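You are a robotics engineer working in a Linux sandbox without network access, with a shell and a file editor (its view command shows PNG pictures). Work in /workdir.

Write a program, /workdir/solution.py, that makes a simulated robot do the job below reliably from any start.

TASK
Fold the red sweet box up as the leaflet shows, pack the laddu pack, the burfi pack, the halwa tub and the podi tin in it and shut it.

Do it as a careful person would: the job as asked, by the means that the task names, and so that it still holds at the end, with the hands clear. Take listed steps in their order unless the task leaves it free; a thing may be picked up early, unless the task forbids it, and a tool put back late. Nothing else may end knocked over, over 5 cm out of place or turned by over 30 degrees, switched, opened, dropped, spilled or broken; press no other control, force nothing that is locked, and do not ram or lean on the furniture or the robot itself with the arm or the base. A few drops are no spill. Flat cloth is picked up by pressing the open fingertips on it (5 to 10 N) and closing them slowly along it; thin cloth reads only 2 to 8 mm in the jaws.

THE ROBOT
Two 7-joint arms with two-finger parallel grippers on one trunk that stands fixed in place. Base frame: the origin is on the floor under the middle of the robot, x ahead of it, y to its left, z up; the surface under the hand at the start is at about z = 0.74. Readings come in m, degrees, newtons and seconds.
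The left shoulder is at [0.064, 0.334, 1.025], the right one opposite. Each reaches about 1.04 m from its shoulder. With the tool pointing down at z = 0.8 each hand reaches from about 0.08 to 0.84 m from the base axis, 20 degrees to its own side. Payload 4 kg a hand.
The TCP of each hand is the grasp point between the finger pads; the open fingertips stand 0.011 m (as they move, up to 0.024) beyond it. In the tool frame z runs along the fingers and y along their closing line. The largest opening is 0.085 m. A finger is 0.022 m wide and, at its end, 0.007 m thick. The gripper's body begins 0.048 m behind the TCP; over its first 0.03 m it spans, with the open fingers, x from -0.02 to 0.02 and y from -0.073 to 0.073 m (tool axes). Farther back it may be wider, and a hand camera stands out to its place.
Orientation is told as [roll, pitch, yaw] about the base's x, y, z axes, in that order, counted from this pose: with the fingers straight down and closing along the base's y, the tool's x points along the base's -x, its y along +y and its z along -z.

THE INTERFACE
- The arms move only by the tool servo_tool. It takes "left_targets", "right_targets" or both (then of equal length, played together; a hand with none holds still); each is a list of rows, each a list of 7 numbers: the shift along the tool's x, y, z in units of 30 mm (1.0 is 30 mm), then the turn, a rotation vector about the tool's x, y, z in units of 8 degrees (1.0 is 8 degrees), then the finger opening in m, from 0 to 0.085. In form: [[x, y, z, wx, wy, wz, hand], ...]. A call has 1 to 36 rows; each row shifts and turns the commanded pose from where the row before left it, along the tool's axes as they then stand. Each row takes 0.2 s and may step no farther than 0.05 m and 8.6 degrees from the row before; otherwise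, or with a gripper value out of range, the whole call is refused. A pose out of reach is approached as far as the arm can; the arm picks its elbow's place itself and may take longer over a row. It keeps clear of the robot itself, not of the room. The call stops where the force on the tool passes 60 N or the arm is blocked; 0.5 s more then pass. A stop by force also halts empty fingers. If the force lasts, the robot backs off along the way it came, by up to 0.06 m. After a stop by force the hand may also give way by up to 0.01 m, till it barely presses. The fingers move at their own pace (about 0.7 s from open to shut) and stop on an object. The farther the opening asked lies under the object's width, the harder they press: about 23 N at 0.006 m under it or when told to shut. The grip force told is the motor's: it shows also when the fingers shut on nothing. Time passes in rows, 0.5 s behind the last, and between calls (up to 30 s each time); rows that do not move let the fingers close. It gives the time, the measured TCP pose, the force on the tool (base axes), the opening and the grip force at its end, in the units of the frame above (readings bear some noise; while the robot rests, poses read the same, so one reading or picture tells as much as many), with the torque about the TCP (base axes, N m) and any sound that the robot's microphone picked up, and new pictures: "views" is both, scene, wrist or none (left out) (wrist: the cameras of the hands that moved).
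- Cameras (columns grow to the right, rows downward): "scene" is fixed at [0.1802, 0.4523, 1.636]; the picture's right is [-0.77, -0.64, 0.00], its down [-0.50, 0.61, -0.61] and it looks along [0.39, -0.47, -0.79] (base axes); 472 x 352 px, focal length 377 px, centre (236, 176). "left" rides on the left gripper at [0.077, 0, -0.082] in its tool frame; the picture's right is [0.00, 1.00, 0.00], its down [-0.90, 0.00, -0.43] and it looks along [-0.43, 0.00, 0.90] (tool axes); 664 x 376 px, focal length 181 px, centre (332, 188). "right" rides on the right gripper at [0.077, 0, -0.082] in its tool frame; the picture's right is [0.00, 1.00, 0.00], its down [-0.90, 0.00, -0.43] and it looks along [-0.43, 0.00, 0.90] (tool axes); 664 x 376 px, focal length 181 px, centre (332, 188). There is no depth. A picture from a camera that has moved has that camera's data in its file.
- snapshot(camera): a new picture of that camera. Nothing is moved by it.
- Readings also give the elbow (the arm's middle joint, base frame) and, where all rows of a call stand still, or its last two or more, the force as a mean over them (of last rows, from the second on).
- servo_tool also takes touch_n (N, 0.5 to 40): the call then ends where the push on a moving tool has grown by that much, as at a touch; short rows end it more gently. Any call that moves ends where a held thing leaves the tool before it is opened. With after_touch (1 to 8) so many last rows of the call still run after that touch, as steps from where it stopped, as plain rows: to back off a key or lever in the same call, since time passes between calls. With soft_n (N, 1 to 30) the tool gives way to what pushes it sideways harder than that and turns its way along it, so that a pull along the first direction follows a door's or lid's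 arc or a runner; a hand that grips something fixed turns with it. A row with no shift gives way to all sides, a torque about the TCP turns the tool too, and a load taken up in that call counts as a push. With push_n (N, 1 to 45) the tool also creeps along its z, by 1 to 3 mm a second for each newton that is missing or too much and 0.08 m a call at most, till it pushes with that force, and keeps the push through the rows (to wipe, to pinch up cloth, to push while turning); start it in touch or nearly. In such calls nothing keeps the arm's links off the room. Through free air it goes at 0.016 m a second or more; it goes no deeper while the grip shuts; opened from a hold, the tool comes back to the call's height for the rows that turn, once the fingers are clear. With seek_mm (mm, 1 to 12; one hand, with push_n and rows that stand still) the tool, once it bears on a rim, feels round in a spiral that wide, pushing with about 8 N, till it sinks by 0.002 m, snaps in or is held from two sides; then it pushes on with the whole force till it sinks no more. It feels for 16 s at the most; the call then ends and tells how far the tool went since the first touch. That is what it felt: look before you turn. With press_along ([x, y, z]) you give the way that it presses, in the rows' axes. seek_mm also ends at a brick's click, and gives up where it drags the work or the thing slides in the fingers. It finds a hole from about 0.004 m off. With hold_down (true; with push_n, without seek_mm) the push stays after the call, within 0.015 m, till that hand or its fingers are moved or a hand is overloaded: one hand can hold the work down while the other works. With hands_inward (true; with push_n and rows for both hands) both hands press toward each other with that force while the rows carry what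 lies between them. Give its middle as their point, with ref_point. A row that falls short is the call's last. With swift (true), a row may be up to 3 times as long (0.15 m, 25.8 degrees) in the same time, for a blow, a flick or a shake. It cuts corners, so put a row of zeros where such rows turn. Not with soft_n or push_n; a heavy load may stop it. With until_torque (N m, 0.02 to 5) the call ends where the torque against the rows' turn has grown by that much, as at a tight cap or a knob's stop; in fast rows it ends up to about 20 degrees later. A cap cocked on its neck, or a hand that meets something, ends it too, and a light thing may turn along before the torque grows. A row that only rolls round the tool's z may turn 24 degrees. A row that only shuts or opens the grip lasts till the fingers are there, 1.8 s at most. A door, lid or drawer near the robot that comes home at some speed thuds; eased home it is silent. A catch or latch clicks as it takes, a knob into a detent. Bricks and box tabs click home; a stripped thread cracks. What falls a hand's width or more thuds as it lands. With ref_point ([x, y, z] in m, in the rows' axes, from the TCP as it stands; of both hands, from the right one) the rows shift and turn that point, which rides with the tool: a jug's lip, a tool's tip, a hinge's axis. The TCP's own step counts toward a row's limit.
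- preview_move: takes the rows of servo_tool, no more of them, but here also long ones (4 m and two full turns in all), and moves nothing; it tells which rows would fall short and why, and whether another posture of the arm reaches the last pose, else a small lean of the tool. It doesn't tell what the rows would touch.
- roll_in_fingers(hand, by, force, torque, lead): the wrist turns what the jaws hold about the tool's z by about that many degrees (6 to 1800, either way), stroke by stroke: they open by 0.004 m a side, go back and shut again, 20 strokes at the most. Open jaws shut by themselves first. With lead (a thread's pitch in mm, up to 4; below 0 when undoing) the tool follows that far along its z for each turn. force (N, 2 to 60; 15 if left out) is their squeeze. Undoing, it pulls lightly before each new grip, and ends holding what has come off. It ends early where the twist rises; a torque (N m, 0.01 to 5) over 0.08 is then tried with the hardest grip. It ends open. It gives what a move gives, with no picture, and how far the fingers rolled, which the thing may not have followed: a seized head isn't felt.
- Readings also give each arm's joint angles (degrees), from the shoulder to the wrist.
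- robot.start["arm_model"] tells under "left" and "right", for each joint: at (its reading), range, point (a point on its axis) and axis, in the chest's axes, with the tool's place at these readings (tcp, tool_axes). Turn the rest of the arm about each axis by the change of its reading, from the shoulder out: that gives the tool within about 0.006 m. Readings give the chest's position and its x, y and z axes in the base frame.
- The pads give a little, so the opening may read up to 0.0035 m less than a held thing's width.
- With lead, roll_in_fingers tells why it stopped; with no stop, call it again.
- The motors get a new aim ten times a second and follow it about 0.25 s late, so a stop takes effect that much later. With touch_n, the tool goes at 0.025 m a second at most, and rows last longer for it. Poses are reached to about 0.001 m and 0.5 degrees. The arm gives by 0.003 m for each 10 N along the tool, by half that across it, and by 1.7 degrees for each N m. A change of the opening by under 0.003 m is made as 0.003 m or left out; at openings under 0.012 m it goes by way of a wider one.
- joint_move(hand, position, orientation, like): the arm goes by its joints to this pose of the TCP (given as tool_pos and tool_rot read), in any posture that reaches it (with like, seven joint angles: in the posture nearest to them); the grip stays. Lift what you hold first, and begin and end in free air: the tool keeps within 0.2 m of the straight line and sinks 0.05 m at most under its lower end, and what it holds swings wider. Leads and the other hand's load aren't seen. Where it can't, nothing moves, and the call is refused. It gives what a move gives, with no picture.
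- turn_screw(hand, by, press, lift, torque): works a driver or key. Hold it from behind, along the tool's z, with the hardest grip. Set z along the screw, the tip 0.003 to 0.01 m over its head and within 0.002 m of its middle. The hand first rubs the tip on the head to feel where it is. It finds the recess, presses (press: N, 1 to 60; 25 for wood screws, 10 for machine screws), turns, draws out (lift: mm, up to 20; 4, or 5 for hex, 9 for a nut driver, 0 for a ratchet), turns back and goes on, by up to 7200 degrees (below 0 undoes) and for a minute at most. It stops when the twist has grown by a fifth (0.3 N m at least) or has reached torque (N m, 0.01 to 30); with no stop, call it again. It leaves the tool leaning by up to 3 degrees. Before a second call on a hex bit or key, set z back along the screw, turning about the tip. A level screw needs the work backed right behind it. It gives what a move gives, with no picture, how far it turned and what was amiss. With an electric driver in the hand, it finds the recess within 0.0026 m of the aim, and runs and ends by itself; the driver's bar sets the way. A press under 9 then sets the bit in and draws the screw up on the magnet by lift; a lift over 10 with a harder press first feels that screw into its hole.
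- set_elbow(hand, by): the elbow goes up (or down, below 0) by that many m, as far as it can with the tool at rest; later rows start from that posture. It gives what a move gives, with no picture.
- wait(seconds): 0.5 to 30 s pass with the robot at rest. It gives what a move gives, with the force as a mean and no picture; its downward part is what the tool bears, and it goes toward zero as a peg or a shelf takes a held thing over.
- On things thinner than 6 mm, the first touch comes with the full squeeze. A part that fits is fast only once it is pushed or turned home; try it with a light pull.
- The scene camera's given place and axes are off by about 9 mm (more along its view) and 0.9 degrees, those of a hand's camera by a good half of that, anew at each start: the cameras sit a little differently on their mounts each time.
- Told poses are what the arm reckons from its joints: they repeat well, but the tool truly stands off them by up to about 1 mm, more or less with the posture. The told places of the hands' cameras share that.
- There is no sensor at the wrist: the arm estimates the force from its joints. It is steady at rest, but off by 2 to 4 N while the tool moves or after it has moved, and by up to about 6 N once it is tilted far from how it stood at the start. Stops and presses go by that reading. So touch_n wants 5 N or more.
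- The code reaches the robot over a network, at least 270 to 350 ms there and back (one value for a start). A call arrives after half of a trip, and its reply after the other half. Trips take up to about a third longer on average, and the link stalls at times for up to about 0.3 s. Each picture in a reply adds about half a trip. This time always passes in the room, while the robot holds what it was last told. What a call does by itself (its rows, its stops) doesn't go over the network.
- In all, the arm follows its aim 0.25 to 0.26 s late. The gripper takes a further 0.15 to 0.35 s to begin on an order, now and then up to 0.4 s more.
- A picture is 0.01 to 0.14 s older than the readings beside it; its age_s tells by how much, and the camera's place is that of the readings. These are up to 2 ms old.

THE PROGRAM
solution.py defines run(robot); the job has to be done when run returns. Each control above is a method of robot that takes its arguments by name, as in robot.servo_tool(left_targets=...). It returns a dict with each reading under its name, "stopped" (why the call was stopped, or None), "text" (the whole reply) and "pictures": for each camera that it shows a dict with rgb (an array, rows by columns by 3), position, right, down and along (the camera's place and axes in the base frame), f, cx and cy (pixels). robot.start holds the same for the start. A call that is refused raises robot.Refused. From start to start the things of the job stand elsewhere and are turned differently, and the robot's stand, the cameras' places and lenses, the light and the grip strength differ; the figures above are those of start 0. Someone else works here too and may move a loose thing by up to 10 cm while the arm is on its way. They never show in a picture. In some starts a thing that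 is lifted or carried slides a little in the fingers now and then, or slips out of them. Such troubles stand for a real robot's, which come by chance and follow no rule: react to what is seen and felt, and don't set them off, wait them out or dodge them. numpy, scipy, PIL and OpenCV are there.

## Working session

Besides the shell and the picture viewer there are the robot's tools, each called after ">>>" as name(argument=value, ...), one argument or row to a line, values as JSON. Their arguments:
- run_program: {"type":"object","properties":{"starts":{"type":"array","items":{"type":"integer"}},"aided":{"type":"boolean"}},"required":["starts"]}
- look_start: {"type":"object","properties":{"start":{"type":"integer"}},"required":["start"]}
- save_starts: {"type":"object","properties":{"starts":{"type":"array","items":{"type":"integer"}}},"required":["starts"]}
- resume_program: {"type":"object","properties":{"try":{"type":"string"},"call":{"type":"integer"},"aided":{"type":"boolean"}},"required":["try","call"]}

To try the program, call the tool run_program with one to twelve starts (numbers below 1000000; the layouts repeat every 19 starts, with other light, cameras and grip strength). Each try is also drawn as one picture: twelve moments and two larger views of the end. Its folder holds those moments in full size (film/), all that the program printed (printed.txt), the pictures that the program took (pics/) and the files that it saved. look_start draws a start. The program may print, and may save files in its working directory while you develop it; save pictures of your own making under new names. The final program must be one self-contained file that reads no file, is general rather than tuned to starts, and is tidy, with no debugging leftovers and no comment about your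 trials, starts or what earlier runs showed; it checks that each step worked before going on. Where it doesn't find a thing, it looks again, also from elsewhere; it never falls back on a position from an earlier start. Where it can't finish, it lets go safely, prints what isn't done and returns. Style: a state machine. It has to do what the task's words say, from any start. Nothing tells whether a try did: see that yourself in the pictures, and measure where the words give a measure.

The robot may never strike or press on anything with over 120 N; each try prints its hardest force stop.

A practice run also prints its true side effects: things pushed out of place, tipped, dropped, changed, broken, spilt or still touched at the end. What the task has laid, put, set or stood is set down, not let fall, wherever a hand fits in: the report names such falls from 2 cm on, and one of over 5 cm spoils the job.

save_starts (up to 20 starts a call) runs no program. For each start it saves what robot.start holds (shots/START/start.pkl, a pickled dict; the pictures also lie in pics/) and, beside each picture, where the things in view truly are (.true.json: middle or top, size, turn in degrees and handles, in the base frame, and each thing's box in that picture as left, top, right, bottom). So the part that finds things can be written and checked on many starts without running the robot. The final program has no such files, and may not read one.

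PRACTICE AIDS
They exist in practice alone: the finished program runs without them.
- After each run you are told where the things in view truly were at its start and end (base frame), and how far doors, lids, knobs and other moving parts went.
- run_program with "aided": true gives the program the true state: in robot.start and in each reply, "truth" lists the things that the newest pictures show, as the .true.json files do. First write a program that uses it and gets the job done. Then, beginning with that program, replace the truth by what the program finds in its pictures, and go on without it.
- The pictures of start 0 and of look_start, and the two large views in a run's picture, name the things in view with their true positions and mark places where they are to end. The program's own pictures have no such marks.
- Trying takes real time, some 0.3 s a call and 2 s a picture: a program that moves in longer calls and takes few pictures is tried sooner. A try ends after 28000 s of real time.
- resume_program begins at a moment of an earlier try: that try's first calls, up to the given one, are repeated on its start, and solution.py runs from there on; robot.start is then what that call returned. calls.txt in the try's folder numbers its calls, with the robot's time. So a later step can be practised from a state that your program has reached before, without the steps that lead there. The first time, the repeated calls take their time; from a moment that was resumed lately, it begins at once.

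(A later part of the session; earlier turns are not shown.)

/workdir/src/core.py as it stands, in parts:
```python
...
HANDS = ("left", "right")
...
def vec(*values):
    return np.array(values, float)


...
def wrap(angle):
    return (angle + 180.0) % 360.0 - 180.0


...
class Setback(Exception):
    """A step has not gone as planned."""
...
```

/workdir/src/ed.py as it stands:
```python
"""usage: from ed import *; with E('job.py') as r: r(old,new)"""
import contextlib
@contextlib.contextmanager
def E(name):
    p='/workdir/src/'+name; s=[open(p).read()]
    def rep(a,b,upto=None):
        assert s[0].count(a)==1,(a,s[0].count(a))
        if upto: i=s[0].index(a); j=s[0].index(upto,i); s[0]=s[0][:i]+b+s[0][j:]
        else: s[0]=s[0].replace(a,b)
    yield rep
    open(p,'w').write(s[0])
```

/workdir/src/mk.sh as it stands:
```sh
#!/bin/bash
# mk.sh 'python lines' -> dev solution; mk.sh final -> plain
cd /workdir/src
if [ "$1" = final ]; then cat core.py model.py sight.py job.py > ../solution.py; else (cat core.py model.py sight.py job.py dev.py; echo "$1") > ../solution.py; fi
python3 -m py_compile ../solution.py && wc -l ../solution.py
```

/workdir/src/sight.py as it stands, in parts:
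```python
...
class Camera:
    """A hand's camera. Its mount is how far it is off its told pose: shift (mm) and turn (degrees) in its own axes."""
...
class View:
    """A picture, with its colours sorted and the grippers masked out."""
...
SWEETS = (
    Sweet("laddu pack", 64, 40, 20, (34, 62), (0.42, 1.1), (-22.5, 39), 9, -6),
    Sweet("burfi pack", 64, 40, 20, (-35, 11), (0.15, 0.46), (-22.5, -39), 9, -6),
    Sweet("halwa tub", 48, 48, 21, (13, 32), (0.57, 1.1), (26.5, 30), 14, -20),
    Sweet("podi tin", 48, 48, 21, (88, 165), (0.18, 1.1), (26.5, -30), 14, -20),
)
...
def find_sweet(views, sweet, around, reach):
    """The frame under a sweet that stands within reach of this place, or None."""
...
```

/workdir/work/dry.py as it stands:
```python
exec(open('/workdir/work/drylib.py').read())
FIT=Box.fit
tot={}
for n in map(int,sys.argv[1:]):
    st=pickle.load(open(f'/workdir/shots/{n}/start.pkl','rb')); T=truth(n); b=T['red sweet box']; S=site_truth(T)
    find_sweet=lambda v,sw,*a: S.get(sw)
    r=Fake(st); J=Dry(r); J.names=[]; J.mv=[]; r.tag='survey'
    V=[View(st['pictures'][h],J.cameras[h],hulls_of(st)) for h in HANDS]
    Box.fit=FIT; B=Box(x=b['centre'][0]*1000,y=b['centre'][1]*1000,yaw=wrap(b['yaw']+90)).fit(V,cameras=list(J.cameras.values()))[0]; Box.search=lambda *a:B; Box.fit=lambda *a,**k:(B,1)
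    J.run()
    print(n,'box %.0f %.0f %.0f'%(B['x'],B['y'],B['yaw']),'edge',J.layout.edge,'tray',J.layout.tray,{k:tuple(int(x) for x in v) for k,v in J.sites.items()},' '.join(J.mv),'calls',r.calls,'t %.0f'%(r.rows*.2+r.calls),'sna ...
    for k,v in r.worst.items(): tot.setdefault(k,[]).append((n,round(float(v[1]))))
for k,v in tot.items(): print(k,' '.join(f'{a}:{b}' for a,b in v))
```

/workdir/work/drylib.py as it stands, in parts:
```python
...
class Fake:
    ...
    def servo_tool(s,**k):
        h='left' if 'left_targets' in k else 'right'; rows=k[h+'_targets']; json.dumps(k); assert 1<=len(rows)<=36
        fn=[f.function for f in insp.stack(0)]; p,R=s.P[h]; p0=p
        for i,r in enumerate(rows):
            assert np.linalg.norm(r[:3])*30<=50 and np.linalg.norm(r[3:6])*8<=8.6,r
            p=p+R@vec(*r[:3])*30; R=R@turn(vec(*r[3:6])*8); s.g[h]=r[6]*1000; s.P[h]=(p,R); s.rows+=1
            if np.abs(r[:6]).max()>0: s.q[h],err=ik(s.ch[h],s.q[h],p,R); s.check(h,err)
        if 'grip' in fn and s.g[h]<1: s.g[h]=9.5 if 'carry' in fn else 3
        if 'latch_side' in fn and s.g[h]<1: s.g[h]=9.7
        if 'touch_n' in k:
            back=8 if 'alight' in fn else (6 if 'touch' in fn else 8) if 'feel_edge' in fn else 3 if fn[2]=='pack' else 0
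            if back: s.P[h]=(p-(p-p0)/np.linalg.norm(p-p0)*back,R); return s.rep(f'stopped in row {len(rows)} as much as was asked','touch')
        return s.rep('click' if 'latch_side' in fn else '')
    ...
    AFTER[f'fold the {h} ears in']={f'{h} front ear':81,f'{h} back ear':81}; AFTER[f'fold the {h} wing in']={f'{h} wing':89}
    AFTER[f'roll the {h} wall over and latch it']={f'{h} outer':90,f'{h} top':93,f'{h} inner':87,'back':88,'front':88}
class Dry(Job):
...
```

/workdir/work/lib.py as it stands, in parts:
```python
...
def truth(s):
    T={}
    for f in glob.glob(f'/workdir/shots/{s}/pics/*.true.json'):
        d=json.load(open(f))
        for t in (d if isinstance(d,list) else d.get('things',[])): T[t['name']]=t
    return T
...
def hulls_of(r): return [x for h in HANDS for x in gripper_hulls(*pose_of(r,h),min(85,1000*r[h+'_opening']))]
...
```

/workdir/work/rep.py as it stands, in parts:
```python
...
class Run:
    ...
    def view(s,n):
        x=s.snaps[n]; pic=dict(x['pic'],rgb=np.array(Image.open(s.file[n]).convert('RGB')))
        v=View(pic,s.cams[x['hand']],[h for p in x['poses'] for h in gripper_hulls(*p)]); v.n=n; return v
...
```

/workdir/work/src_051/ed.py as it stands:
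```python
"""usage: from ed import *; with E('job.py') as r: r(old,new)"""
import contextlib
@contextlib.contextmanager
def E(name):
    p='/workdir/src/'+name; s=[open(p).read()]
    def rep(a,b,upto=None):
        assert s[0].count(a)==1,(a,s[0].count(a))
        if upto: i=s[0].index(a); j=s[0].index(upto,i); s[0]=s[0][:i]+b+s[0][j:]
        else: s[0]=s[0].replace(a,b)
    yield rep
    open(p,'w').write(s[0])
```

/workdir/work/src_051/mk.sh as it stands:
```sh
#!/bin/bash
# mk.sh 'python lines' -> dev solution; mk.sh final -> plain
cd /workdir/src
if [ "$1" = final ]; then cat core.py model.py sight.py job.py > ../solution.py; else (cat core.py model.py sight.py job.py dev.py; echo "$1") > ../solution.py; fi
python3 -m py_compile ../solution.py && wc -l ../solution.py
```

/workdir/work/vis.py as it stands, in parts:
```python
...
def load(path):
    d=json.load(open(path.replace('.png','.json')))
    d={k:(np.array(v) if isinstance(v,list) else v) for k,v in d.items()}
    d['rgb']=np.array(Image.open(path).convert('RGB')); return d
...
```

```bash
cd /workdir/src; cat > /tmp/e.py <<'EOF'
import sys; sys.path.insert(0,'/workdir/src')
from ed import *
with E('sight.py') as r:
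    r('''    Orange must be purer than the wood, and''','''    Orange must be stronger or purer than the wood, and''')
    r('''    hue = wrap(hue)

    def tinted''','''    hue, chroma = wrap(hue), saturation * value

    def tinted(kind):
        (first, last), (low, high) = kind.hue, kind.saturation
        mask = view.clear & (value > 0.2) & (first < hue) & (hue < last) & (low < saturation) & (saturation < high)
        if view.wood.any() and first < np.median(hue[view.wood]) < last:
            mask &= chroma / np.percentile(chroma[view.wood], 80) + 1.5 * (saturation - np.percentile(saturation[view.wood], 80)) > 1.27
        return mask.astype(np.uint8)

''',upto='    own = tinted(sweet)')
    r('(13, 32), (0.57, 1.1)','(13, 34), (0.42, 1.1)')
with E('job.py') as r:
    r('''            raise Setback(f"the {sweet.name} is not between the fingers")''','''            del self.sweets[sweet]
            raise Setback(f"the {sweet.name} is not between the fingers")''')
EOF
python3 /tmp/e.py && ./mk.sh 'TRUST=False'; cd ..; python3 work/sw.py 051_start2 051_start13 051_start6 | cut -c1-330; cat > work/sw0.py <<'EOF'
exec(open('/workdir/work/rep.py').read())
for n in sorted(map(int,os.listdir('shots'))):
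    st=pickle.load(open(f'shots/{n}/start.pkl','rb')); T=truth(n)
    V=[View(st['pictures'][h],Camera(),hulls_of(st)) for h in HANDS]; out=[]
    for s in SWEETS:
        f=find_sweet(V,s,vec(460,-220,748),280)
        out.append(None if f is None else (f.origin-vec(*T[s.name]['centre'])*1000+Z*10).round().astype(int).tolist() if s.name in T else 'x')
    print(n,out)
EOF
python3 work/sw0.py
```

```text
1571 ../solution.py
051_start2 survey [[-1.0, 3.0, 0.0], [0.0, 0.0, 0.0], [0.0, -1.0, 0.0], [0.0, 0.0, 0.0]]
  pick [('la', [1.0, 2.0, 0.0, 0]), ('bu', [-0.0, 1.0, 0.0, -1]), ('ha', [3.0, -0.0, 0.0]), ('po', [0.0, -2.0, 0.0])]
   fold the tuck  [None, None, None, None]
   fold the tuck  [None, None, None, None]
   pack the laddu [[-18, 41, 3], None, None, None]
   pack the burfi [[-17, 41, 3], [-22, -37, 3], None, None]
   pack the halwa [[-17, 42, 3], [-21, -37, 3], [27, 31, 3], None]
   pack the podi  [[-16, 42, 3], [-20, -38, 3], [28, 34, 3], [28, -30, 3]]
051_start13 survey [[-2.0, 1.0, 0.0], [-2.0, -0.0, 0.0], [2.0, -1.0, 0.0], [0.0, -2.0, 0.0]]
  pick [('la', [-0.0, 1.0, 0.0, 3]), ('bu', [0.0, -1.0, 0.0, -1]), ('ha', [4.0, 0.0, 0.0]), ('ha', [2.0, -1.0, 0.0]), ('ha', [2.0, 0.0, 0.0]), ('po', [2.0, -1.0, 0.0])]
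   fold the tuck  [None, None, None, None]
   fold the tuck  [None, None, None, None]
   pack the laddu [[-18, 41, 3], None, None, None]
   pack the burfi [[-19, 42, 3], [-24, -38, 3], None, None]
   pack the halwa [[-18, 42, 3], [-24, -39, 3], [30, 33, 3], None]
   pack the podi  [[-19, 41, 3], [-25, -39, 3], [30, 39, 3], [27, -26, 3]]
051_start6 survey [[3.0, -2.0, 0.0], [1.0, -0.0, 0.0], [2.0, 0.0, 0.0], [3.0, -0.0, 0.0]]
  pick [('la', [1.0, -1.0, 0.0, -2]), ('bu', [-0.0, -3.0, 0.0, 0]), ('bu', None), ('bu', [0.0, 0.0, 0.0, 0]), ('bu', [0.0, -0.0, 0.0, 2]), ('ha', None), ('po', [4.0, -2.0, 0.0])]
   fold the tuck  [None, None, None, None]
   fold the tuck  [None, None, None, None]
   pack the laddu [[-23, 42, 3], None, None, None]
   pack the burfi [[-22, 40, 3], None, None, None]
   pack the burfi [[-24, 39, 3], None, None, None]
   pack the burfi [[-24, 39, 3], [-20, -38, 3], None, None]
   pack the halwa [[-24, 40, 3], [-22, -38, 3], None, None]
   pack the halwa [[-24, 40, 3], [-21, -38, 3], None, None]
   pack the halwa [[-23, 40, 3], [-20, -38, 3], None, None]
   pack the halwa [[-24, 40, 3], [-21, -38, 3], None, None]
   pack the podi  [[-23, 40, 3], [-20, -38, 3], None, [30, -28, 3]]
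0 [[-3, 0, 0], [-4, 2, 0], [-4, 3, 0], [-4, -2, 0]]
1 [[-5, -4, 0], [-4, -5, 0], [-5, -3, 0], [-4, -4, 0]]
2 [[-2, 2, 0], [1, 4, 0], [-2, -1, 0], [-2, 2, 0]]
3 [[4, -9, 0], [1, -8, 0], [-3, -8, 0], [0, -7, 0]]
4 [[-9, -3, 0], [-7, -9, 0], [-8, -5, 0], [-9, -7, 0]]
5 [[-3, 4, 0], [-4, 8, 0], [-6, 4, 0], [-2, 6, 0]]
6 [[3, -6, 0], [6, -5, 0], [4, -4, 0], [4, -4, 0]]
7 [[0, -6, 0], [0, -6, 0], [-2, -2, 0], [-2, -6, 0]]
8 [[-3, 4, 0], [-2, 7, 0], [-4, 8, 0], [-2, 6, 0]]
9 [[1, -2, 0], [0, 2, 0], [2, 3, 0], [0, -1, 0]]
10 [[1, -20, 0], [4, 4, 0], [1, -4, 0], [1, -8, 0]]
11 [[4, -2, 0], [2, 0, 0], [4, 2, 0], [2, 0, 0]]
12 [[-2, 2, 0], [-4, 2, 0], [-4, 2, 0], [-6, 2, 0]]
13 [[-4, -5, 0], [-2, -4, 0], [-2, -5, 0], [-4, -2, 0]]
14 [[2, 1, 0], [4, 8, 0], [3, 4, 0], [-4, -5, 0]]
15 [[0, 2, 0], [4, -4, 0], [4, -3, 0], [4, -3, 0]]
16 [[-6, 0, 0], [-6, -2, 0], [-7, -4, 0], [-8, 4, 0]]
17 [[8, 8, 0], [0, 2, 0], [5, 2, 0], [3, 2, 0]]
18 [[2, -5, 0], [2, -3, 0], [3, -3, 0], [2, -4, 0]]
```

```bash
cd /workdir; python3 - <<'EOF'
p='work/drylib.py'; s=open(p).read()
s=s.replace("        if 'latch_side' in fn and s.g[h]<1","        if 'grip' in fn and 'pick' in fn and 'withdraw' not in fn: s.g[h]+=2.6\n        if 'latch_side' in fn and s.g[h]<1")
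s=s.replace("back=8 if 'alight'","back=8 if 'alight'").replace("else 3 if fn[2]=='pack' else 0","else 9 if fn[2]=='pack' else 0")
s=s.replace("'back':88,'front':88}","'back':90,'front':89}")
open(p,'w').write(s)
EOF
(time python3 work/dry.py 0 1 2 3 4 5 6 7 8 9 > /tmp/d1.txt 2>&1) 2>&1 | grep real & python3 work/dry.py 10 11 12 13 14 15 16 17 18 > /tmp/d2.txt 2>&1; wait; cut -c1-210 /tmp/d1.txt /tmp/d2.txt | grep -v "The box is folded"
```

```text
real	0m49.442s
0 box 419 53 -14 edge 245.0 tray -210.0 {'first': (353, 245), 'back': (353, 245), 'open': (460, 120), 'far': (470, 90), 'near': (440, 90)} s203 r14 s156 calls 462 t 1076 snaps 108
1 box 417 237 -70 edge 320.0 tray -85.0 {'first': (428, 245), 'back': (410, 245), 'open': (465, 170), 'far': (510, 90), 'near': (440, 90)} s44 r45 r25 s104 s18 s93 calls 498 t 1142 snaps 120
2 box 375 73 -4 edge 190.0 tray -170.0 {'first': (325, 245), 'back': (325, 245), 'open': (460, 120), 'far': (510, 90), 'near': (440, 90)} s179 s184 calls 446 t 1048 snaps 104
3 box 393 121 36 edge 265.0 tray -80.0 {'first': (373, 245), 'back': (373, 245), 'open': (460, 175), 'far': (510, 90), 'near': (440, 90)} s51 r-36 s60 s112 calls 472 t 1090 snaps 112
4 box 414 224 18 edge 285.0 tray -65.0 {'first': (393, 245), 'back': (393, 245), 'open': (460, 190), 'far': (510, 90), 'near': (440, 90)} s36 r-18 s19 s87 calls 473 t 1091 snaps 112
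5 box 502 224 -23 edge 340.0 tray -5.0 {'first': (448, 250), 'back': (410, 250), 'open': (485, 250), 'far': (527, 125), 'near': (440, 125)} s132 r23 s70 s38 s75 calls 488 t 1134 snaps 116
6 box 520 148 113 edge 300.0 tray -120.0 {'first': (408, 245), 'back': (408, 245), 'open': (460, 135), 'far': (510, 90), 'near': (440, 90)} s90 r-45 r-45 r-23 s70 s122 calls 504 t 1160 snaps 120
7 box 463 238 49 edge 325.0 tray -50.0 {'first': (433, 245), 'back': (410, 245), 'open': (470, 205), 'far': (510, 90), 'near': (440, 90)} s66 r-45 s60 s23 s72 calls 486 t 1118 snaps 116
8 box 445 9 16 edge 310.0 tray -205.0 {'first': (418, 245), 'back': (410, 245), 'open': (460, 120), 'far': (510, 90), 'near': (440, 90)} s51 r-16 s180 s132 calls 475 t 1106 snaps 112
9 box 452 177 -12 edge 295.0 tray -100.0 {'first': (403, 245), 'back': (403, 245), 'open': (460, 155), 'far': (510, 90), 'near': (440, 90)} s84 r12 s98 calls 461 t 1070 snaps 108
('fold the right ears in', 'fold_ear', 'r.j6') 0:-5 1:4 2:-7 3:4 4:5 6:-6 8:-5 9:3
('roll the left wall ove', 'latch_side', 'l.j7') 0:-188 1:-183 2:-183 3:-183 4:-183 5:-183 6:-183 7:-183 8:-183 9:-183
('roll the left wall ove', 'latch_side', 'l.j4') 0:142
('roll the left wall ove', 'withdraw', 'l.j4') 0:143
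('roll the left wall ove', 'withdraw', 'l.j7') 0:-186 1:-181 2:-181 3:-181 4:-181 5:-181 6:-181 7:-181 8:-181 9:-181
('fold the tuck flap', 'fold_tuck', 'hands') 0:9 1:9 2:9 3:9 4:9 5:9 6:9 7:9 8:9 9:9
('pack the laddu pack', 'withdraw', 'hands') 0:16 1:16 2:16 3:16 4:16 5:16 6:16 7:16 8:16 9:16
('shut the lid', 'shut', 'hands') 0:13 1:13 2:13 3:13 4:13 5:13 6:13 7:13 8:13 9:13
('move the box', 'swivel', 'l.j6') 1:6
('fold the right ears in', 'fold_ear', 'r.j7') 1:-176 3:-178 4:-176 9:-182
('fold the left ears in', 'fold_ear', 'l.ey') 1:478 3:481 4:489 5:521 7:501
('fold the left ears in', 'withdraw', 'l.ey') 5:504 7:477
10 box 375 190 11 edge 280.0 tray -55.0 {'first': (388, 245), 'back': (388, 245), 'open': (460, 200), 'far': (510, 90), 'near': (440, 90)} s56 r-11 s91 calls 460 t 1064 snaps 108
11 box 346 207 -2 edge 295.0 tray -30.0 {'first': (403, 245), 'back': (403, 245), 'open': (460, 225), 'far': (515, 100), 'near': (440, 100)} s68 s60 calls 446 t 1043 snaps 104
12 box 420 230 -0 edge 245.0 tray -15.0 {'first': (353, 245), 'back': (353, 245), 'open': (460, 240), 'far': (522, 115), 'near': (440, 115)} s69 s107 calls 445 t 1040 snaps 104
13 box 500 112 27 edge 345.0 tray -90.0 {'first': (453, 245), 'back': (415, 245), 'open': (490, 165), 'far': (510, 90), 'near': (440, 90)} s119 r-27 s94 s38 s110 calls 487 t 1125 snaps 116
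14 box 361 197 -27 edge 255.0 tray 0.0 {'first': (363, 255), 'back': (363, 255), 'open': (460, 255), 'far': (530, 130), 'near': (440, 130)} s113 r27 s70 s97 calls 474 t 1097 snaps 112
15 box 354 95 -13 edge 195.0 tray -220.0 {'first': (325, 245), 'back': (325, 245), 'open': (460, 120), 'far': (450, 90), 'near': (440, 90)} s153 r13 s178 calls 446 t 1047 snaps 103
16 box 516 80 -32 edge 335.0 tray -105.0 {'first': (443, 245), 'back': (410, 245), 'open': (480, 150), 'far': (510, 90), 'near': (440, 90)} s170 r32 s102 s33 s118 calls 487 t 1127 snaps 116
17 box 486 286 -73 edge 295.0 tray -5.0 {'first': (403, 250), 'back': (403, 250), 'open': (460, 250), 'far': (527, 125), 'near': (440, 125)} s124 r45 r28 s75 s57 calls 486 t 1119 snaps 116
18 box 338 214 9 edge 210.0 tray -25.0 {'first': (325, 245), 'back': (325, 245), 'open': (460, 230), 'far': (517, 105), 'near': (440, 105)} r-9 s27 s136 calls 462 t 1071 snaps 108
('fold the right ears in', 'fold_ear', 'r.j6') 10:5 11:6 12:8 13:6 15:-5 16:4 18:7
('fold the right ears in', 'fold_ear', 'r.j7') 10:-174 11:-178 12:-171 14:-170 16:-169 17:-170 18:-172
('fold the left ears in', 'fold_ear', 'l.ey') 10:495 11:506 12:516 14:524 17:522 18:511
('fold the left ears in', 'withdraw', 'l.ey') 10:477 11:491 12:498 14:506 17:503 18:492
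('roll the left wall ove', 'latch_side', 'l.j7') 10:-183 11:-183 12:-183 13:-183 14:-182 15:-191 16:-183 17:-183 18:-183
('roll the left wall ove', 'withdraw', 'l.j7') 10:-181 11:-181 12:-181 13:-181 14:-181 15:-189 16:-181 17:-181 18:-181
('fold the tuck flap', 'fold_tuck', 'hands') 10:9 11:9 12:9 13:9 14:9 15:9 16:9 17:9 18:9
('pack the laddu pack', 'withdraw', 'hands') 10:16 11:16 12:16 13:16 14:16 15:16 16:16 17:16 18:16
('shut the lid', 'shut', 'hands') 10:13 11:13 12:13 13:13 14:13 15:13 16:13 17:13 18:13
('move the box', 'swivel', 'l.ey') 14:497
('move the box', 'swivel', 'l.j7') 14:176
('move the box', 'withdraw', 'l.j7') 14:172
('move the box', 'withdraw', 'l.ey') 14:490
('roll the left wall ove', 'latch_side', 'l.j5') 14:161
('roll the left wall ove', 'latch_side', 'l.j4') 15:145
('roll the left wall ove', 'withdraw', 'l.j4') 15:146
('move the box', 'swivel', 'l.j6') 17:5
('move the box', 'swivel', 'l.j4') 17:141
('move the box', 'withdraw', 'l.j4') 17:141
('move the box', 'withdraw', 'l.j6') 17:7
('pack the laddu pack', 'pick', 'r.j7') 18:-174
('pack the laddu pack', 'pack', 'r.j7') 18:-173
```

```bash
cd /workdir/src; cat > /tmp/e.py <<'EOF'
import sys; sys.path.insert(0,'/workdir/src')
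from ed import *
with E('dev.py') as r:
    r('''def short(n)''','''_print, _trace = print, open("trace.txt", "w")
def print(*a, file=None, **k):
    if file is not None: return _print(*a, file=file, **k)
    _print(*a, file=_trace, flush=True)
    if not str(a[0]).startswith(("#", "   ", "survey")): _print(*(str(x)[:170] if "Traceback" not in str(x) and "File" not in str(x) else x for x in a))
def short(n)''')
    r('''"ear" not in k)}''','''"ear" not in k) and "top" not in k}''')
EOF
python3 /tmp/e.py && ./mk.sh 'TRUST=False'
```

```text
1576 ../solution.py
```

>>> run_program(
  starts=[0,5,8,14,15,17],
  aided=true,
)

```text
start 0: the program ran to its end; ended at 1411 s after 570 calls; force stops 0; side effects: none; picture: runs/052_start0/film.png
truly, at the start (base frame, m): red sweet box middle [0.419, 0.054, 0.741], turned -104.0 degrees; laddu pack middle [0.425, -0.362, 0.758], turned 170.0 degrees; red sweet box inside top [0.422, 0.053, 0.743], turned -104.0 degrees; burfi pack middle [0.358, -0.259, 0.758], turned 170.0 degrees; halwa tub middle [0.339, -0.347, 0.758], turned 170.0 degrees; podi tin middle [0.444, -0.274, 0.758], turned 170.0 degrees; red sweet box right outer wall middle [0.387, -0.068, 0.741], turned to -0.0 degrees (shut 90.0, open 0.0); red sweet box right front ear middle [0.306, -0.042, 0.741], turned to -0.0 degrees (shut 90.0, open 0.0); red sweet box front wall middle [0.335, 0.075, 0.741], turned to 0.0 degrees (shut 90.0, open 0.0); red sweet box right wall top middle [0.38, -0.098, 0.741], turned to 0.0 degrees (shut 90.0, open 0.0); red sweet box right back ear middle [0.471, -0.085, 0.741], turned to 0.0 degrees (shut 90.0, open 0.0); red sweet box right inner wall middle [0.372, -0.127, 0.741], turned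 to 0.0 degrees (shut 90.0, open 0.0); red sweet box back wall middle [0.503, 0.032, 0.741], turned to -0.0 degrees (shut 90.0, open 0.0); red sweet box left outer wall middle [0.45, 0.176, 0.741], turned to -0.0 degrees (shut 90.0, open 0.0); red sweet box left front ear middle [0.366, 0.192, 0.741], turned to -0.0 degrees (shut 90.0, open 0.0); red sweet box right lid wing middle [0.559, -0.093, 0.741], turned to 0.0 degrees (shut 90.0, open 0.0)
truly, at the end (base frame, m): red sweet box inside top [0.445, 0.09, 0.743], turned -90.0 degrees; red sweet box lid middle [0.442, 0.09, 0.794], turned to 91.5 degrees (shut 90.0, open 0.0); red sweet box right wall top middle [0.441, -0.005, 0.797], turned to 89.4 degrees (shut 90.0, open 0.0); red sweet box left wall top middle [0.441, 0.185, 0.796], turned to 92.5 degrees (shut 90.0, open 0.0); red sweet box right lid wing middle [0.441, 0.003, 0.774], turned to 89.0 degrees (shut 90.0, open 0.0); red sweet box right inner wall middle [0.441, -0.001, 0.77], turned to 89.8 degrees (shut 90.0, open 0.0); red sweet box back wall middle [0.5, 0.09, 0.769], turned to 90.8 degrees (shut 90.0, open 0.0); red sweet box right outer wall middle [0.441, -0.009, 0.769], turned to 89.5 degrees (shut 90.0, open 0.0); red sweet box left lid wing middle [0.441, 0.177, 0.774], turned to 89.0 degrees (shut 90.0, open 0.0); red sweet box left outer wall middle [0.441, 0.189, 0.769], turned to 89.5 degrees (shut 90.0, open 0.0); red sweet box left inner wall middle [0.441, 0.181, 0.769], turned to 86.8 degrees (shut 90.0, open 0.0); red sweet box tuck flap middle [0.385, 0.09, 0.768], turned to 88.0 degrees (shut 90.0, open 0.0); red sweet box front wall middle [0.382, 0.09, 0.769], turned to 89.4 degrees (shut 90.0, open 0.0); sweet box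 leaflet middle [0.813, 0.11, 0.873], turned -94.0 degrees
truly, parts that move: red sweet box right outer wall turns from 90 (shut) to 0 (open) degrees: -0 at the start, -0 to 92.7 on the way, 89.5 at the end; red sweet box right front ear turns from 90 (shut) to 0 (open) degrees: -0 at the start, -8.8 to 135.3 on the way, 89.5 at the end; red sweet box front wall turns from 90 (shut) to 0 (open) degrees: 0 at the start, 0 to 138.9 on the way, 89.4 at the end; red sweet box right wall top turns from 90 (shut) to 0 (open) degrees: 0 at the start, 0 to 94 on the way, 89.4 at the end; red sweet box right back ear turns from 90 (shut) to 0 (open) degrees: 0 at the start, -12 to 139 on the way, 89.5 at the end; red sweet box right inner wall turns from 90 (shut) to 0 (open) degrees: 0 at the start, 0 to 122 on the way, 89.8 at the end; red sweet box back wall turns from 90 (shut) to 0 (open) degrees: -0 at the start, -0 to 140.4 on the way, 90.8 at the end; red sweet box left outer wall turns from 90 (shut) to 0 (open) degrees: -0 at the start, -0 to 90.5 on the way, 89.5 at the end
The box is folded, packed and shut.
wall 1547 s, calls 570

start 5: the program ran to its end; ended at 1237 s after 420 calls; force stops 0; side effects: none; picture: runs/052_start5/film.png
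truly, at the start (base frame, m): red sweet box middle [0.505, 0.222, 0.741], turned -113.0 degrees; laddu pack middle [0.573, -0.06, 0.758], turned -12.0 degrees; red sweet box inside top [0.509, 0.221, 0.743], turned -113.0 degrees; burfi pack middle [0.637, -0.165, 0.758], turned -12.0 degrees; halwa tub middle [0.659, -0.078, 0.758], turned -12.0 degrees; podi tin middle [0.552, -0.147, 0.758], turned -12.0 degrees; draining board middle [0.605, -0.112, 0.744], turned -12.0 degrees; red sweet box back wall middle [0.585, 0.188, 0.741], turned to -0.0 degrees (shut 90.0, open 0.0); red sweet box front wall middle [0.426, 0.256, 0.741], turned to 0.0 degrees (shut 90.0, open 0.0); red sweet box right outer wall middle [0.455, 0.107, 0.741], turned to -0.0 degrees (shut 90.0, open 0.0); red sweet box right back ear middle [0.536, 0.078, 0.741], turned to 0.0 degrees (shut 90.0, open 0.0); red sweet box right wall top middle [0.443, 0.078, 0.741], turned to 0.0 degrees (shut 90.0, open 0.0); red sweet box right front ear middle [0.379, 0.145, 0.741], turned to -0.0 degrees (shut 90.0, open 0.0); red sweet box left outer wall middle [0.554, 0.338, 0.741], turned to -0.0 degrees (shut 90.0, open 0.0); red sweet box lid middle [0.663, 0.155, 0.741], turned to -0.0 degrees (shut 90.0, open 0.0); red sweet box left back ear middle [0.631, 0.3, 0.741], turned to 0.0 degrees (shut 90.0, open 0.0)
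truly, at the end (base frame, m): red sweet box middle [0.49, 0.256, 0.741], turned -94.0 degrees; laddu pack middle [0.573, -0.06, 0.758], turned -12.0 degrees; red sweet box inside top [0.494, 0.256, 0.743], turned -94.0 degrees; burfi pack middle [0.637, -0.165, 0.758], turned -12.0 degrees; halwa tub middle [0.659, -0.078, 0.758], turned -12.0 degrees; podi tin middle [0.552, -0.147, 0.758], turned -12.0 degrees; red sweet box tuck flap middle [0.628, 0.246, 0.918], turned to -4.5 degrees (shut 90.0, open 0.0); red sweet box lid middle [0.59, 0.249, 0.846], turned to -9.0 degrees (shut 90.0, open 0.0); red sweet box right lid wing middle [0.583, 0.142, 0.847], turned to 0.0 degrees (shut 90.0, open 0.0); red sweet box left lid wing middle [0.599, 0.355, 0.847], turned to 0.0 degrees (shut 90.0, open 0.0); red sweet box right back ear middle [0.525, 0.154, 0.774], turned to 81.1 degrees (shut 90.0, open 0.0); red sweet box left front ear middle [0.458, 0.358, 0.773], turned to 80.3 degrees (shut 90.0, open 0.0); red sweet box back wall middle [0.557, 0.251, 0.768], turned to 72.8 degrees (shut 90.0, open 0.0); red sweet box left back ear middle [0.539, 0.352, 0.774], turned to 79.4 degrees (shut 90.0, open 0.0); red sweet box front wall middle [0.425, 0.261, 0.768], turned to 77.3 degrees (shut 90.0, open 0.0); red sweet box right front ear middle [0.416, 0.14, 0.767], turned to -0.7 degrees (shut 90.0, open 0.0)
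truly, parts that move: red sweet box back wall turns from 90 (shut) to 0 (open) degrees: -0 at the start, -0 to 139.1 on the way, 72.8 at the end; red sweet box front wall turns from 90 (shut) to 0 (open) degrees: 0 at the start, 0 to 137.7 on the way, 77.3 at the end; red sweet box right outer wall turns from 90 (shut) to 0 (open) degrees: -0 at the start, -0 to 5.8 on the way, 0.1 at the end; red sweet box right back ear turns from 90 (shut) to 0 (open) degrees: 0 at the start, -0.7 to 138.8 on the way, 81.1 at the end; red sweet box right wall top turns from 90 (shut) to 0 (open) degrees: 0 at the start, 0 to 16.4 on the way, 4.6 at the end; red sweet box right front ear turns from 90 (shut) to 0 (open) degrees: -0 at the start, -6.4 to -0 on the way, -0.7 at the end; red sweet box left outer wall turns from 90 (shut) to 0 (open) degrees: -0 at the start, -0 to 5.7 on the way, 0 at the end; red sweet box lid turns from 90 (shut) to 0 (open) degrees: -0 at the start, -45.4 to 78.6 on the way, -9 at the end
Setback in 'roll the right wall over and latch it': the wall did not come up.
Setback in 'roll the right wall over and latch it': the wall did not come up.
Setback in 'roll the right wall over and latch it': the wall did not come up.
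Setback in 'roll the right wall over and latch it': the wall did not come up.
Setback in 'roll the right wall over and latch it': the wall did not come up.
Setback in 'roll the right wall over and latch it': the wall did not come up.
Giving up: could not roll the right wall over and latch it. Not done: roll the right wall over and latch it, roll the left wall over and latch it, fold the right wing in,
wall 1423 s, calls 420

start 8: the program ran to its end; ended at 1531 s after 616 calls; force stops 0; side effects: none; picture: runs/052_start8/film.png
truly, at the start (base frame, m): red sweet box middle [0.443, 0.01, 0.741], turned -74.0 degrees; laddu pack middle [0.416, -0.338, 0.758], turned 70.0 degrees; red sweet box inside top [0.446, 0.011, 0.743], turned -74.0 degrees; burfi pack middle [0.529, -0.29, 0.758], turned 70.0 degrees; halwa tub middle [0.446, -0.257, 0.758], turned 70.0 degrees; podi tin middle [0.5, -0.372, 0.758], turned 70.0 degrees; draining board middle [0.473, -0.314, 0.744], turned 70.0 degrees; red sweet box right back ear middle [0.558, -0.083, 0.741], turned to 0.0 degrees (shut 90.0, open 0.0); red sweet box back wall middle [0.526, 0.034, 0.741], turned to -0.0 degrees (shut 90.0, open 0.0); red sweet box right lid wing middle [0.638, -0.046, 0.741], turned to 0.0 degrees (shut 90.0, open 0.0); red sweet box right outer wall middle [0.477, -0.111, 0.741], turned to -0.0 degrees (shut 90.0, open 0.0); red sweet box lid middle [0.608, 0.057, 0.741], turned to -0.0 degrees (shut 90.0, open 0.0); red sweet box right wall top middle [0.485, -0.141, 0.741], turned to 0.0 degrees (shut 90.0, open 0.0); red sweet box right inner wall middle [0.494, -0.17, 0.741], turned to 0.0 degrees (shut 90.0, open 0.0); red sweet box right front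 ear middle [0.394, -0.129, 0.741], turned to -0.0 degrees (shut 90.0, open 0.0); red sweet box tuck flap middle [0.686, 0.079, 0.741], turned to -0.0 degrees (shut 90.0, open 0.0)
truly, at the end (base frame, m): red sweet box inside top [0.447, 0.09, 0.743], turned -90.0 degrees; red sweet box lid middle [0.444, 0.09, 0.794], turned to 91.5 degrees (shut 90.0, open 0.0); red sweet box right wall top middle [0.444, -0.006, 0.796], turned to 91.7 degrees (shut 90.0, open 0.0); red sweet box left wall top middle [0.442, 0.185, 0.796], turned to 92.7 degrees (shut 90.0, open 0.0); red sweet box right lid wing middle [0.444, 0.002, 0.774], turned to 89.0 degrees (shut 90.0, open 0.0); red sweet box back wall middle [0.501, 0.09, 0.769], turned to 90.8 degrees (shut 90.0, open 0.0); red sweet box right inner wall middle [0.444, -0.002, 0.769], turned to 87.6 degrees (shut 90.0, open 0.0); red sweet box right outer wall middle [0.444, -0.009, 0.769], turned to 89.5 degrees (shut 90.0, open 0.0); red sweet box left lid wing middle [0.442, 0.177, 0.774], turned to 89.6 degrees (shut 90.0, open 0.0); red sweet box left outer wall middle [0.442, 0.188, 0.769], turned to 89.5 degrees (shut 90.0, open 0.0); red sweet box left inner wall middle [0.442, 0.181, 0.769], turned to 86.5 degrees (shut 90.0, open 0.0); red sweet box front wall middle [0.384, 0.089, 0.769], turned to 89.4 degrees (shut 90.0, open 0.0); red sweet box tuck flap middle [0.387, 0.089, 0.768], turned to 88.0 degrees (shut 90.0, open 0.0); sweet box leaflet middle [0.85, 0.152, 0.873], turned -79.0 degrees; draining board middle [0.473, -0.314, 0.744], turned 70.0 degrees
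truly, parts that move: red sweet box right back ear turns from 90 (shut) to 0 (open) degrees: 0 at the start, -0.9 to 135.8 on the way, 89.5 at the end; red sweet box back wall turns from 90 (shut) to 0 (open) degrees: -0 at the start, -0.1 to 139.2 on the way, 90.8 at the end; red sweet box right lid wing turns from 90 (shut) to 0 (open) degrees: 0 at the start, 0 to 150.9 on the way, 89 at the end; red sweet box right outer wall turns from 90 (shut) to 0 (open) degrees: -0 at the start, -0 to 90.7 on the way, 89.5 at the end; red sweet box lid turns from 90 (shut) to 0 (open) degrees: -0 at the start, -46.2 to 91.5 on the way, 91.5 at the end; red sweet box right wall top turns from 90 (shut) to 0 (open) degrees: 0 at the start, 0 to 95 on the way, 91.7 at the end; red sweet box right inner wall turns from 90 (shut) to 0 (open) degrees: 0 at the start, 0 to 127.4 on the way, 87.6 at the end; red sweet box right front ear turns from 90 (shut) to 0 (open) degrees: -0 at the start, -9.3 to 139.5 on the way, 89.5 at the end
Setback in 'roll the right wall over and latch it': the wall did not come up.
The box is folded, packed and shut.
wall 1708 s, calls 616

start 14: the program ran to its end; ended at 1124 s after 408 calls; force stops 0; side effects: none; picture: runs/052_start14/film.png
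truly, at the start (base frame, m): red sweet box middle [0.362, 0.194, 0.741], turned -117.0 degrees; laddu pack middle [0.352, -0.06, 0.758], turned -75.0 degrees; red sweet box inside top [0.366, 0.192, 0.743], turned -117.0 degrees; burfi pack middle [0.287, -0.165, 0.758], turned -75.0 degrees; halwa tub middle [0.375, -0.144, 0.758], turned -75.0 degrees; podi tin middle [0.264, -0.081, 0.758], turned -75.0 degrees; red sweet box left back ear middle [0.493, 0.263, 0.741], turned to 0.0 degrees (shut 90.0, open 0.0); red sweet box left outer wall middle [0.42, 0.306, 0.741], turned to -0.0 degrees (shut 90.0, open 0.0); red sweet box left wall top middle [0.434, 0.333, 0.741], turned to 0.0 degrees (shut 90.0, open 0.0); red sweet box left inner wall middle [0.447, 0.36, 0.741], turned to 0.0 degrees (shut 90.0, open 0.0); red sweet box left lid wing middle [0.565, 0.21, 0.741], turned to 0.0 degrees (shut 90.0, open 0.0); red sweet box back wall middle [0.439, 0.154, 0.741], turned to -0.0 degrees (shut 90.0, open 0.0); sweet box leaflet middle [0.738, 0.314, 0.873], turned -75.0 degrees; red sweet box left front ear middle [0.341, 0.34, 0.741], turned to -0.0 degrees (shut 90.0, open 0.0); red sweet box lid middle [0.515, 0.116, 0.741], turned to -0.0 degrees (shut 90.0, open 0.0); red sweet box right lid wing middle [0.467, 0.02, 0.741], turned to 0.0 degrees (shut 90.0, open 0.0)
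truly, at the end (base frame, m): red sweet box middle [0.465, 0.263, 0.741], turned -95.0 degrees; laddu pack middle [0.352, -0.06, 0.758], turned -75.0 degrees; red sweet box inside top [0.469, 0.263, 0.743], turned -95.0 degrees; burfi pack middle [0.287, -0.165, 0.758], turned -75.0 degrees; halwa tub middle [0.375, -0.144, 0.758], turned -75.0 degrees; podi tin middle [0.264, -0.081, 0.758], turned -75.0 degrees; red sweet box tuck flap middle [0.608, 0.251, 0.915], turned to -4.7 degrees (shut 90.0, open 0.0); red sweet box right lid wing middle [0.56, 0.148, 0.846], turned to 0.0 degrees (shut 90.0, open 0.0); red sweet box lid middle [0.568, 0.254, 0.844], turned to -10.7 degrees (shut 90.0, open 0.0); red sweet box left lid wing middle [0.577, 0.361, 0.846], turned to 0.0 degrees (shut 90.0, open 0.0); red sweet box right back ear middle [0.499, 0.162, 0.774], turned to 82.9 degrees (shut 90.0, open 0.0); red sweet box left front ear middle [0.434, 0.365, 0.772], turned to 79.8 degrees (shut 90.0, open 0.0); red sweet box back wall middle [0.532, 0.257, 0.768], turned to 72.2 degrees (shut 90.0, open 0.0); red sweet box left back ear middle [0.515, 0.358, 0.774], turned to 81.3 degrees (shut 90.0, open 0.0); red sweet box front wall middle [0.401, 0.268, 0.768], turned to 78.7 degrees (shut 90.0, open 0.0); red sweet box right front ear middle [0.391, 0.148, 0.767], turned to -0.6 degrees (shut 90.0, open 0.0)
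truly, parts that move: red sweet box left back ear turns from 90 (shut) to 0 (open) degrees: 0 at the start, -11 to 138.8 on the way, 81.3 at the end; red sweet box left outer wall turns from 90 (shut) to 0 (open) degrees: -0 at the start, -0 to 5.5 on the way, 0 at the end; red sweet box left wall top turns from 90 (shut) to 0 (open) degrees: 0 at the start, 0 to 0 on the way, -0 at the end; red sweet box left inner wall turns from 90 (shut) to 0 (open) degrees: 0 at the start, 0 to 0 on the way, -0 at the end; red sweet box left lid wing turns from 90 (shut) to 0 (open) degrees: 0 at the start, 0 to 0 on the way, 0 at the end; red sweet box back wall turns from 90 (shut) to 0 (open) degrees: -0 at the start, -0 to 139.9 on the way, 72.2 at the end; red sweet box left front ear turns from 90 (shut) to 0 (open) degrees: -0 at the start, -8.3 to 136.4 on the way, 79.8 at the end; red sweet box lid turns from 90 (shut) to 0 (open) degrees: -0 at the start, -47.7 to 79.3 on the way, -10.7 at the end
Setback in 'roll the right wall over and latch it': the wall did not come up.
Setback in 'roll the right wall over and latch it': the wall did not come up.
Setback in 'roll the right wall over and latch it': the wall did not come up.
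Setback in 'roll the right wall over and latch it': the wall did not come up.
Setback in 'roll the right wall over and latch it': the wall did not come up.
Setback in 'roll the right wall over and latch it': the wall did not come up.
Giving up: could not roll the right wall over and latch it. Not done: roll the right wall over and latch it, roll the left wall over and latch it, fold the right wing in,
wall 1172 s, calls 408

start 15: the program ran to its end; ended at 1487 s after 599 calls; force stops 0; side effects: none; picture: runs/052_start15/film.png
truly, at the start (base frame, m): red sweet box middle [0.354, 0.097, 0.741], turned -103.0 degrees; laddu pack middle [0.3, -0.333, 0.758], turned 46.0 degrees; red sweet box inside top [0.358, 0.096, 0.743], turned -103.0 degrees; burfi pack middle [0.423, -0.335, 0.758], turned 46.0 degrees; halwa tub middle [0.36, -0.27, 0.758], turned 46.0 degrees; podi tin middle [0.363, -0.397, 0.758], turned 46.0 degrees; red sweet box right back ear middle [0.41, -0.04, 0.741], turned to 0.0 degrees (shut 90.0, open 0.0); red sweet box right outer wall middle [0.326, -0.026, 0.741], turned to -0.0 degrees (shut 90.0, open 0.0); red sweet box right wall top middle [0.319, -0.056, 0.741], turned to 0.0 degrees (shut 90.0, open 0.0); red sweet box back wall middle [0.439, 0.077, 0.741], turned to -0.0 degrees (shut 90.0, open 0.0); red sweet box right inner wall middle [0.312, -0.086, 0.741], turned to 0.0 degrees (shut 90.0, open 0.0); red sweet box right lid wing middle [0.498, -0.047, 0.741], turned to 0.0 degrees (shut 90.0, open 0.0); red sweet box right front ear middle [0.244, -0.002, 0.741], turned to -0.0 degrees (shut 90.0, open 0.0); red sweet box lid middle [0.521, 0.058, 0.741], turned to -0.0 degrees (shut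 90.0, open 0.0); red sweet box front wall middle [0.27, 0.116, 0.741], turned to 0.0 degrees (shut 90.0, open 0.0); red sweet box left back ear middle [0.465, 0.195, 0.741], turned to 0.0 degrees (shut 90.0, open 0.0)
truly, at the end (base frame, m): red sweet box inside top [0.445, 0.091, 0.743], turned -90.0 degrees; red sweet box lid middle [0.442, 0.091, 0.794], turned to 91.5 degrees (shut 90.0, open 0.0); red sweet box right wall top middle [0.441, -0.004, 0.797], turned to 89.7 degrees (shut 90.0, open 0.0); red sweet box left wall top middle [0.441, 0.186, 0.796], turned to 92.5 degrees (shut 90.0, open 0.0); red sweet box right lid wing middle [0.441, 0.004, 0.774], turned to 89.5 degrees (shut 90.0, open 0.0); red sweet box right inner wall middle [0.441, -0.001, 0.77], turned to 89.5 degrees (shut 90.0, open 0.0); red sweet box back wall middle [0.499, 0.091, 0.769], turned to 90.8 degrees (shut 90.0, open 0.0); red sweet box right outer wall middle [0.441, -0.008, 0.769], turned to 89.5 degrees (shut 90.0, open 0.0); red sweet box left lid wing middle [0.441, 0.178, 0.774], turned to 89.5 degrees (shut 90.0, open 0.0); red sweet box left outer wall middle [0.441, 0.189, 0.769], turned to 89.5 degrees (shut 90.0, open 0.0); red sweet box left inner wall middle [0.441, 0.182, 0.769], turned to 86.8 degrees (shut 90.0, open 0.0); red sweet box front wall middle [0.382, 0.091, 0.769], turned to 89.4 degrees (shut 90.0, open 0.0); red sweet box tuck flap middle [0.385, 0.091, 0.768], turned to 88.0 degrees (shut 90.0, open 0.0); sweet box leaflet middle [0.746, 0.078, 0.873], turned -97.0 degrees
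truly, parts that move: red sweet box right back ear turns from 90 (shut) to 0 (open) degrees: 0 at the start, -0.9 to 139.4 on the way, 89.5 at the end; red sweet box right outer wall turns from 90 (shut) to 0 (open) degrees: -0 at the start, -0 to 91.5 on the way, 89.5 at the end; red sweet box right wall top turns from 90 (shut) to 0 (open) degrees: 0 at the start, 0 to 94.1 on the way, 89.7 at the end; red sweet box back wall turns from 90 (shut) to 0 (open) degrees: -0 at the start, -0 to 139.9 on the way, 90.8 at the end; red sweet box right inner wall turns from 90 (shut) to 0 (open) degrees: 0 at the start, 0 to 123.6 on the way, 89.5 at the end; red sweet box right lid wing turns from 90 (shut) to 0 (open) degrees: 0 at the start, 0 to 152 on the way, 89.5 at the end; red sweet box right front ear turns from 90 (shut) to 0 (open) degrees: -0 at the start, -8.8 to 135.7 on the way, 89.5 at the end; red sweet box lid turns from 90 (shut) to 0 (open) degrees: -0 at the start, -47.4 to 91.5 on the way, 91.5 at the end
Setback in 'move the box': the right hand cannot reach.
The box is folded, packed and shut.
wall 1760 s, calls 599

start 17: the program ran to its end; ended at 1147 s after 411 calls; force stops 0; side effects: none; picture: runs/052_start17/film.png
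truly, at the start (base frame, m): red sweet box middle [0.485, 0.288, 0.741], turned -163.0 degrees; laddu pack middle [0.382, -0.116, 0.758], turned 42.0 degrees; red sweet box inside top [0.487, 0.284, 0.743], turned -163.0 degrees; burfi pack middle [0.505, -0.127, 0.758], turned 42.0 degrees; halwa tub middle [0.447, -0.058, 0.758], turned 42.0 degrees; podi tin middle [0.44, -0.185, 0.758], turned 42.0 degrees; red sweet box back wall middle [0.511, 0.205, 0.741], turned to -0.0 degrees (shut 90.0, open 0.0); red sweet box right back ear middle [0.395, 0.171, 0.741], turned to 0.0 degrees (shut 90.0, open 0.0); red sweet box lid middle [0.536, 0.124, 0.741], turned to -0.0 degrees (shut 90.0, open 0.0); red sweet box right outer wall middle [0.365, 0.251, 0.741], turned to -0.0 degrees (shut 90.0, open 0.0); red sweet box left back ear middle [0.626, 0.242, 0.741], turned to 0.0 degrees (shut 90.0, open 0.0); red sweet box front wall middle [0.46, 0.37, 0.741], turned to 0.0 degrees (shut 90.0, open 0.0); red sweet box left outer wall middle [0.606, 0.325, 0.741], turned to -0.0 degrees (shut 90.0, open 0.0); red sweet box right wall top middle [0.336, 0.242, 0.741], turned to 0.0 degrees (shut 90.0, open 0.0); red sweet box right lid wing middle [0.434, 0.091, 0.741], turned to 0.0 degrees (shut 90.0, open 0.0); red sweet box left lid wing middle [0.639, 0.154, 0.741], turned to 0.0 degrees (shut 90.0, open 0.0)
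truly, at the end (base frame, m): red sweet box middle [0.46, 0.233, 0.741], turned -94.0 degrees; laddu pack middle [0.382, -0.117, 0.758], turned 42.0 degrees; red sweet box inside top [0.464, 0.233, 0.743], turned -94.0 degrees; burfi pack middle [0.505, -0.128, 0.758], turned 42.0 degrees; halwa tub middle [0.447, -0.059, 0.758], turned 42.0 degrees; podi tin middle [0.44, -0.186, 0.758], turned 42.0 degrees; red sweet box tuck flap middle [0.6, 0.223, 0.916], turned to -5.1 degrees (shut 90.0, open 0.0); red sweet box lid middle [0.56, 0.226, 0.845], turned to -11.1 degrees (shut 90.0, open 0.0); red sweet box right lid wing middle [0.554, 0.119, 0.847], turned to 0.0 degrees (shut 90.0, open 0.0); red sweet box left lid wing middle [0.569, 0.333, 0.847], turned to 0.0 degrees (shut 90.0, open 0.0); red sweet box right back ear middle [0.494, 0.131, 0.774], turned to 80.9 degrees (shut 90.0, open 0.0); red sweet box left front ear middle [0.427, 0.334, 0.773], turned to 82.0 degrees (shut 90.0, open 0.0); red sweet box back wall middle [0.526, 0.228, 0.768], turned to 73.6 degrees (shut 90.0, open 0.0); red sweet box right front ear middle [0.413, 0.137, 0.773], turned to 79.8 degrees (shut 90.0, open 0.0); red sweet box left back ear middle [0.508, 0.329, 0.774], turned to 80.8 degrees (shut 90.0, open 0.0); red sweet box front wall middle [0.395, 0.238, 0.768], turned to 76.6 degrees (shut 90.0, open 0.0)
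truly, parts that move: red sweet box back wall turns from 90 (shut) to 0 (open) degrees: -0 at the start, -0 to 140.4 on the way, 73.6 at the end; red sweet box right back ear turns from 90 (shut) to 0 (open) degrees: 0 at the start, -0.9 to 138.3 on the way, 80.9 at the end; red sweet box lid turns from 90 (shut) to 0 (open) degrees: -0 at the start, -47 to 77.9 on the way, -11.1 at the end; red sweet box right outer wall turns from 90 (shut) to 0 (open) degrees: -0 at the start, -0 to 5.1 on the way, 0 at the end; red sweet box left back ear turns from 90 (shut) to 0 (open) degrees: 0 at the start, -11.9 to 138.3 on the way, 80.8 at the end; red sweet box front wall turns from 90 (shut) to 0 (open) degrees: 0 at the start, 0 to 138 on the way, 76.6 at the end; red sweet box left outer wall turns from 90 (shut) to 0 (open) degrees: -0 at the start, -0 to 5.1 on the way, 0 at the end; red sweet box right wall top turns from 90 (shut) to 0 (open) degrees: 0 at the start, 0 to 0 on the way, -0 at the end
Setback in 'raise the lid': the table is not under the fingers.
Setback in 'roll the right wall over and latch it': the card's edge was not felt.
Setback in 'roll the right wall over and latch it': the card's edge was not felt.
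Setback in 'roll the right wall over and latch it': the card's edge was not felt.
Setback in 'roll the right wall over and latch it': the card's edge was not felt.
Setback in 'roll the right wall over and latch it': the card's edge was not felt.
Setback in 'roll the right wall over and latch it': the card's edge was not felt.
Giving up: could not roll the right wall over and latch it. Not done: roll the right wall over and latch it, roll the left wall over and latch it, fold the right wing in,
wall 1302 s, calls 411
```

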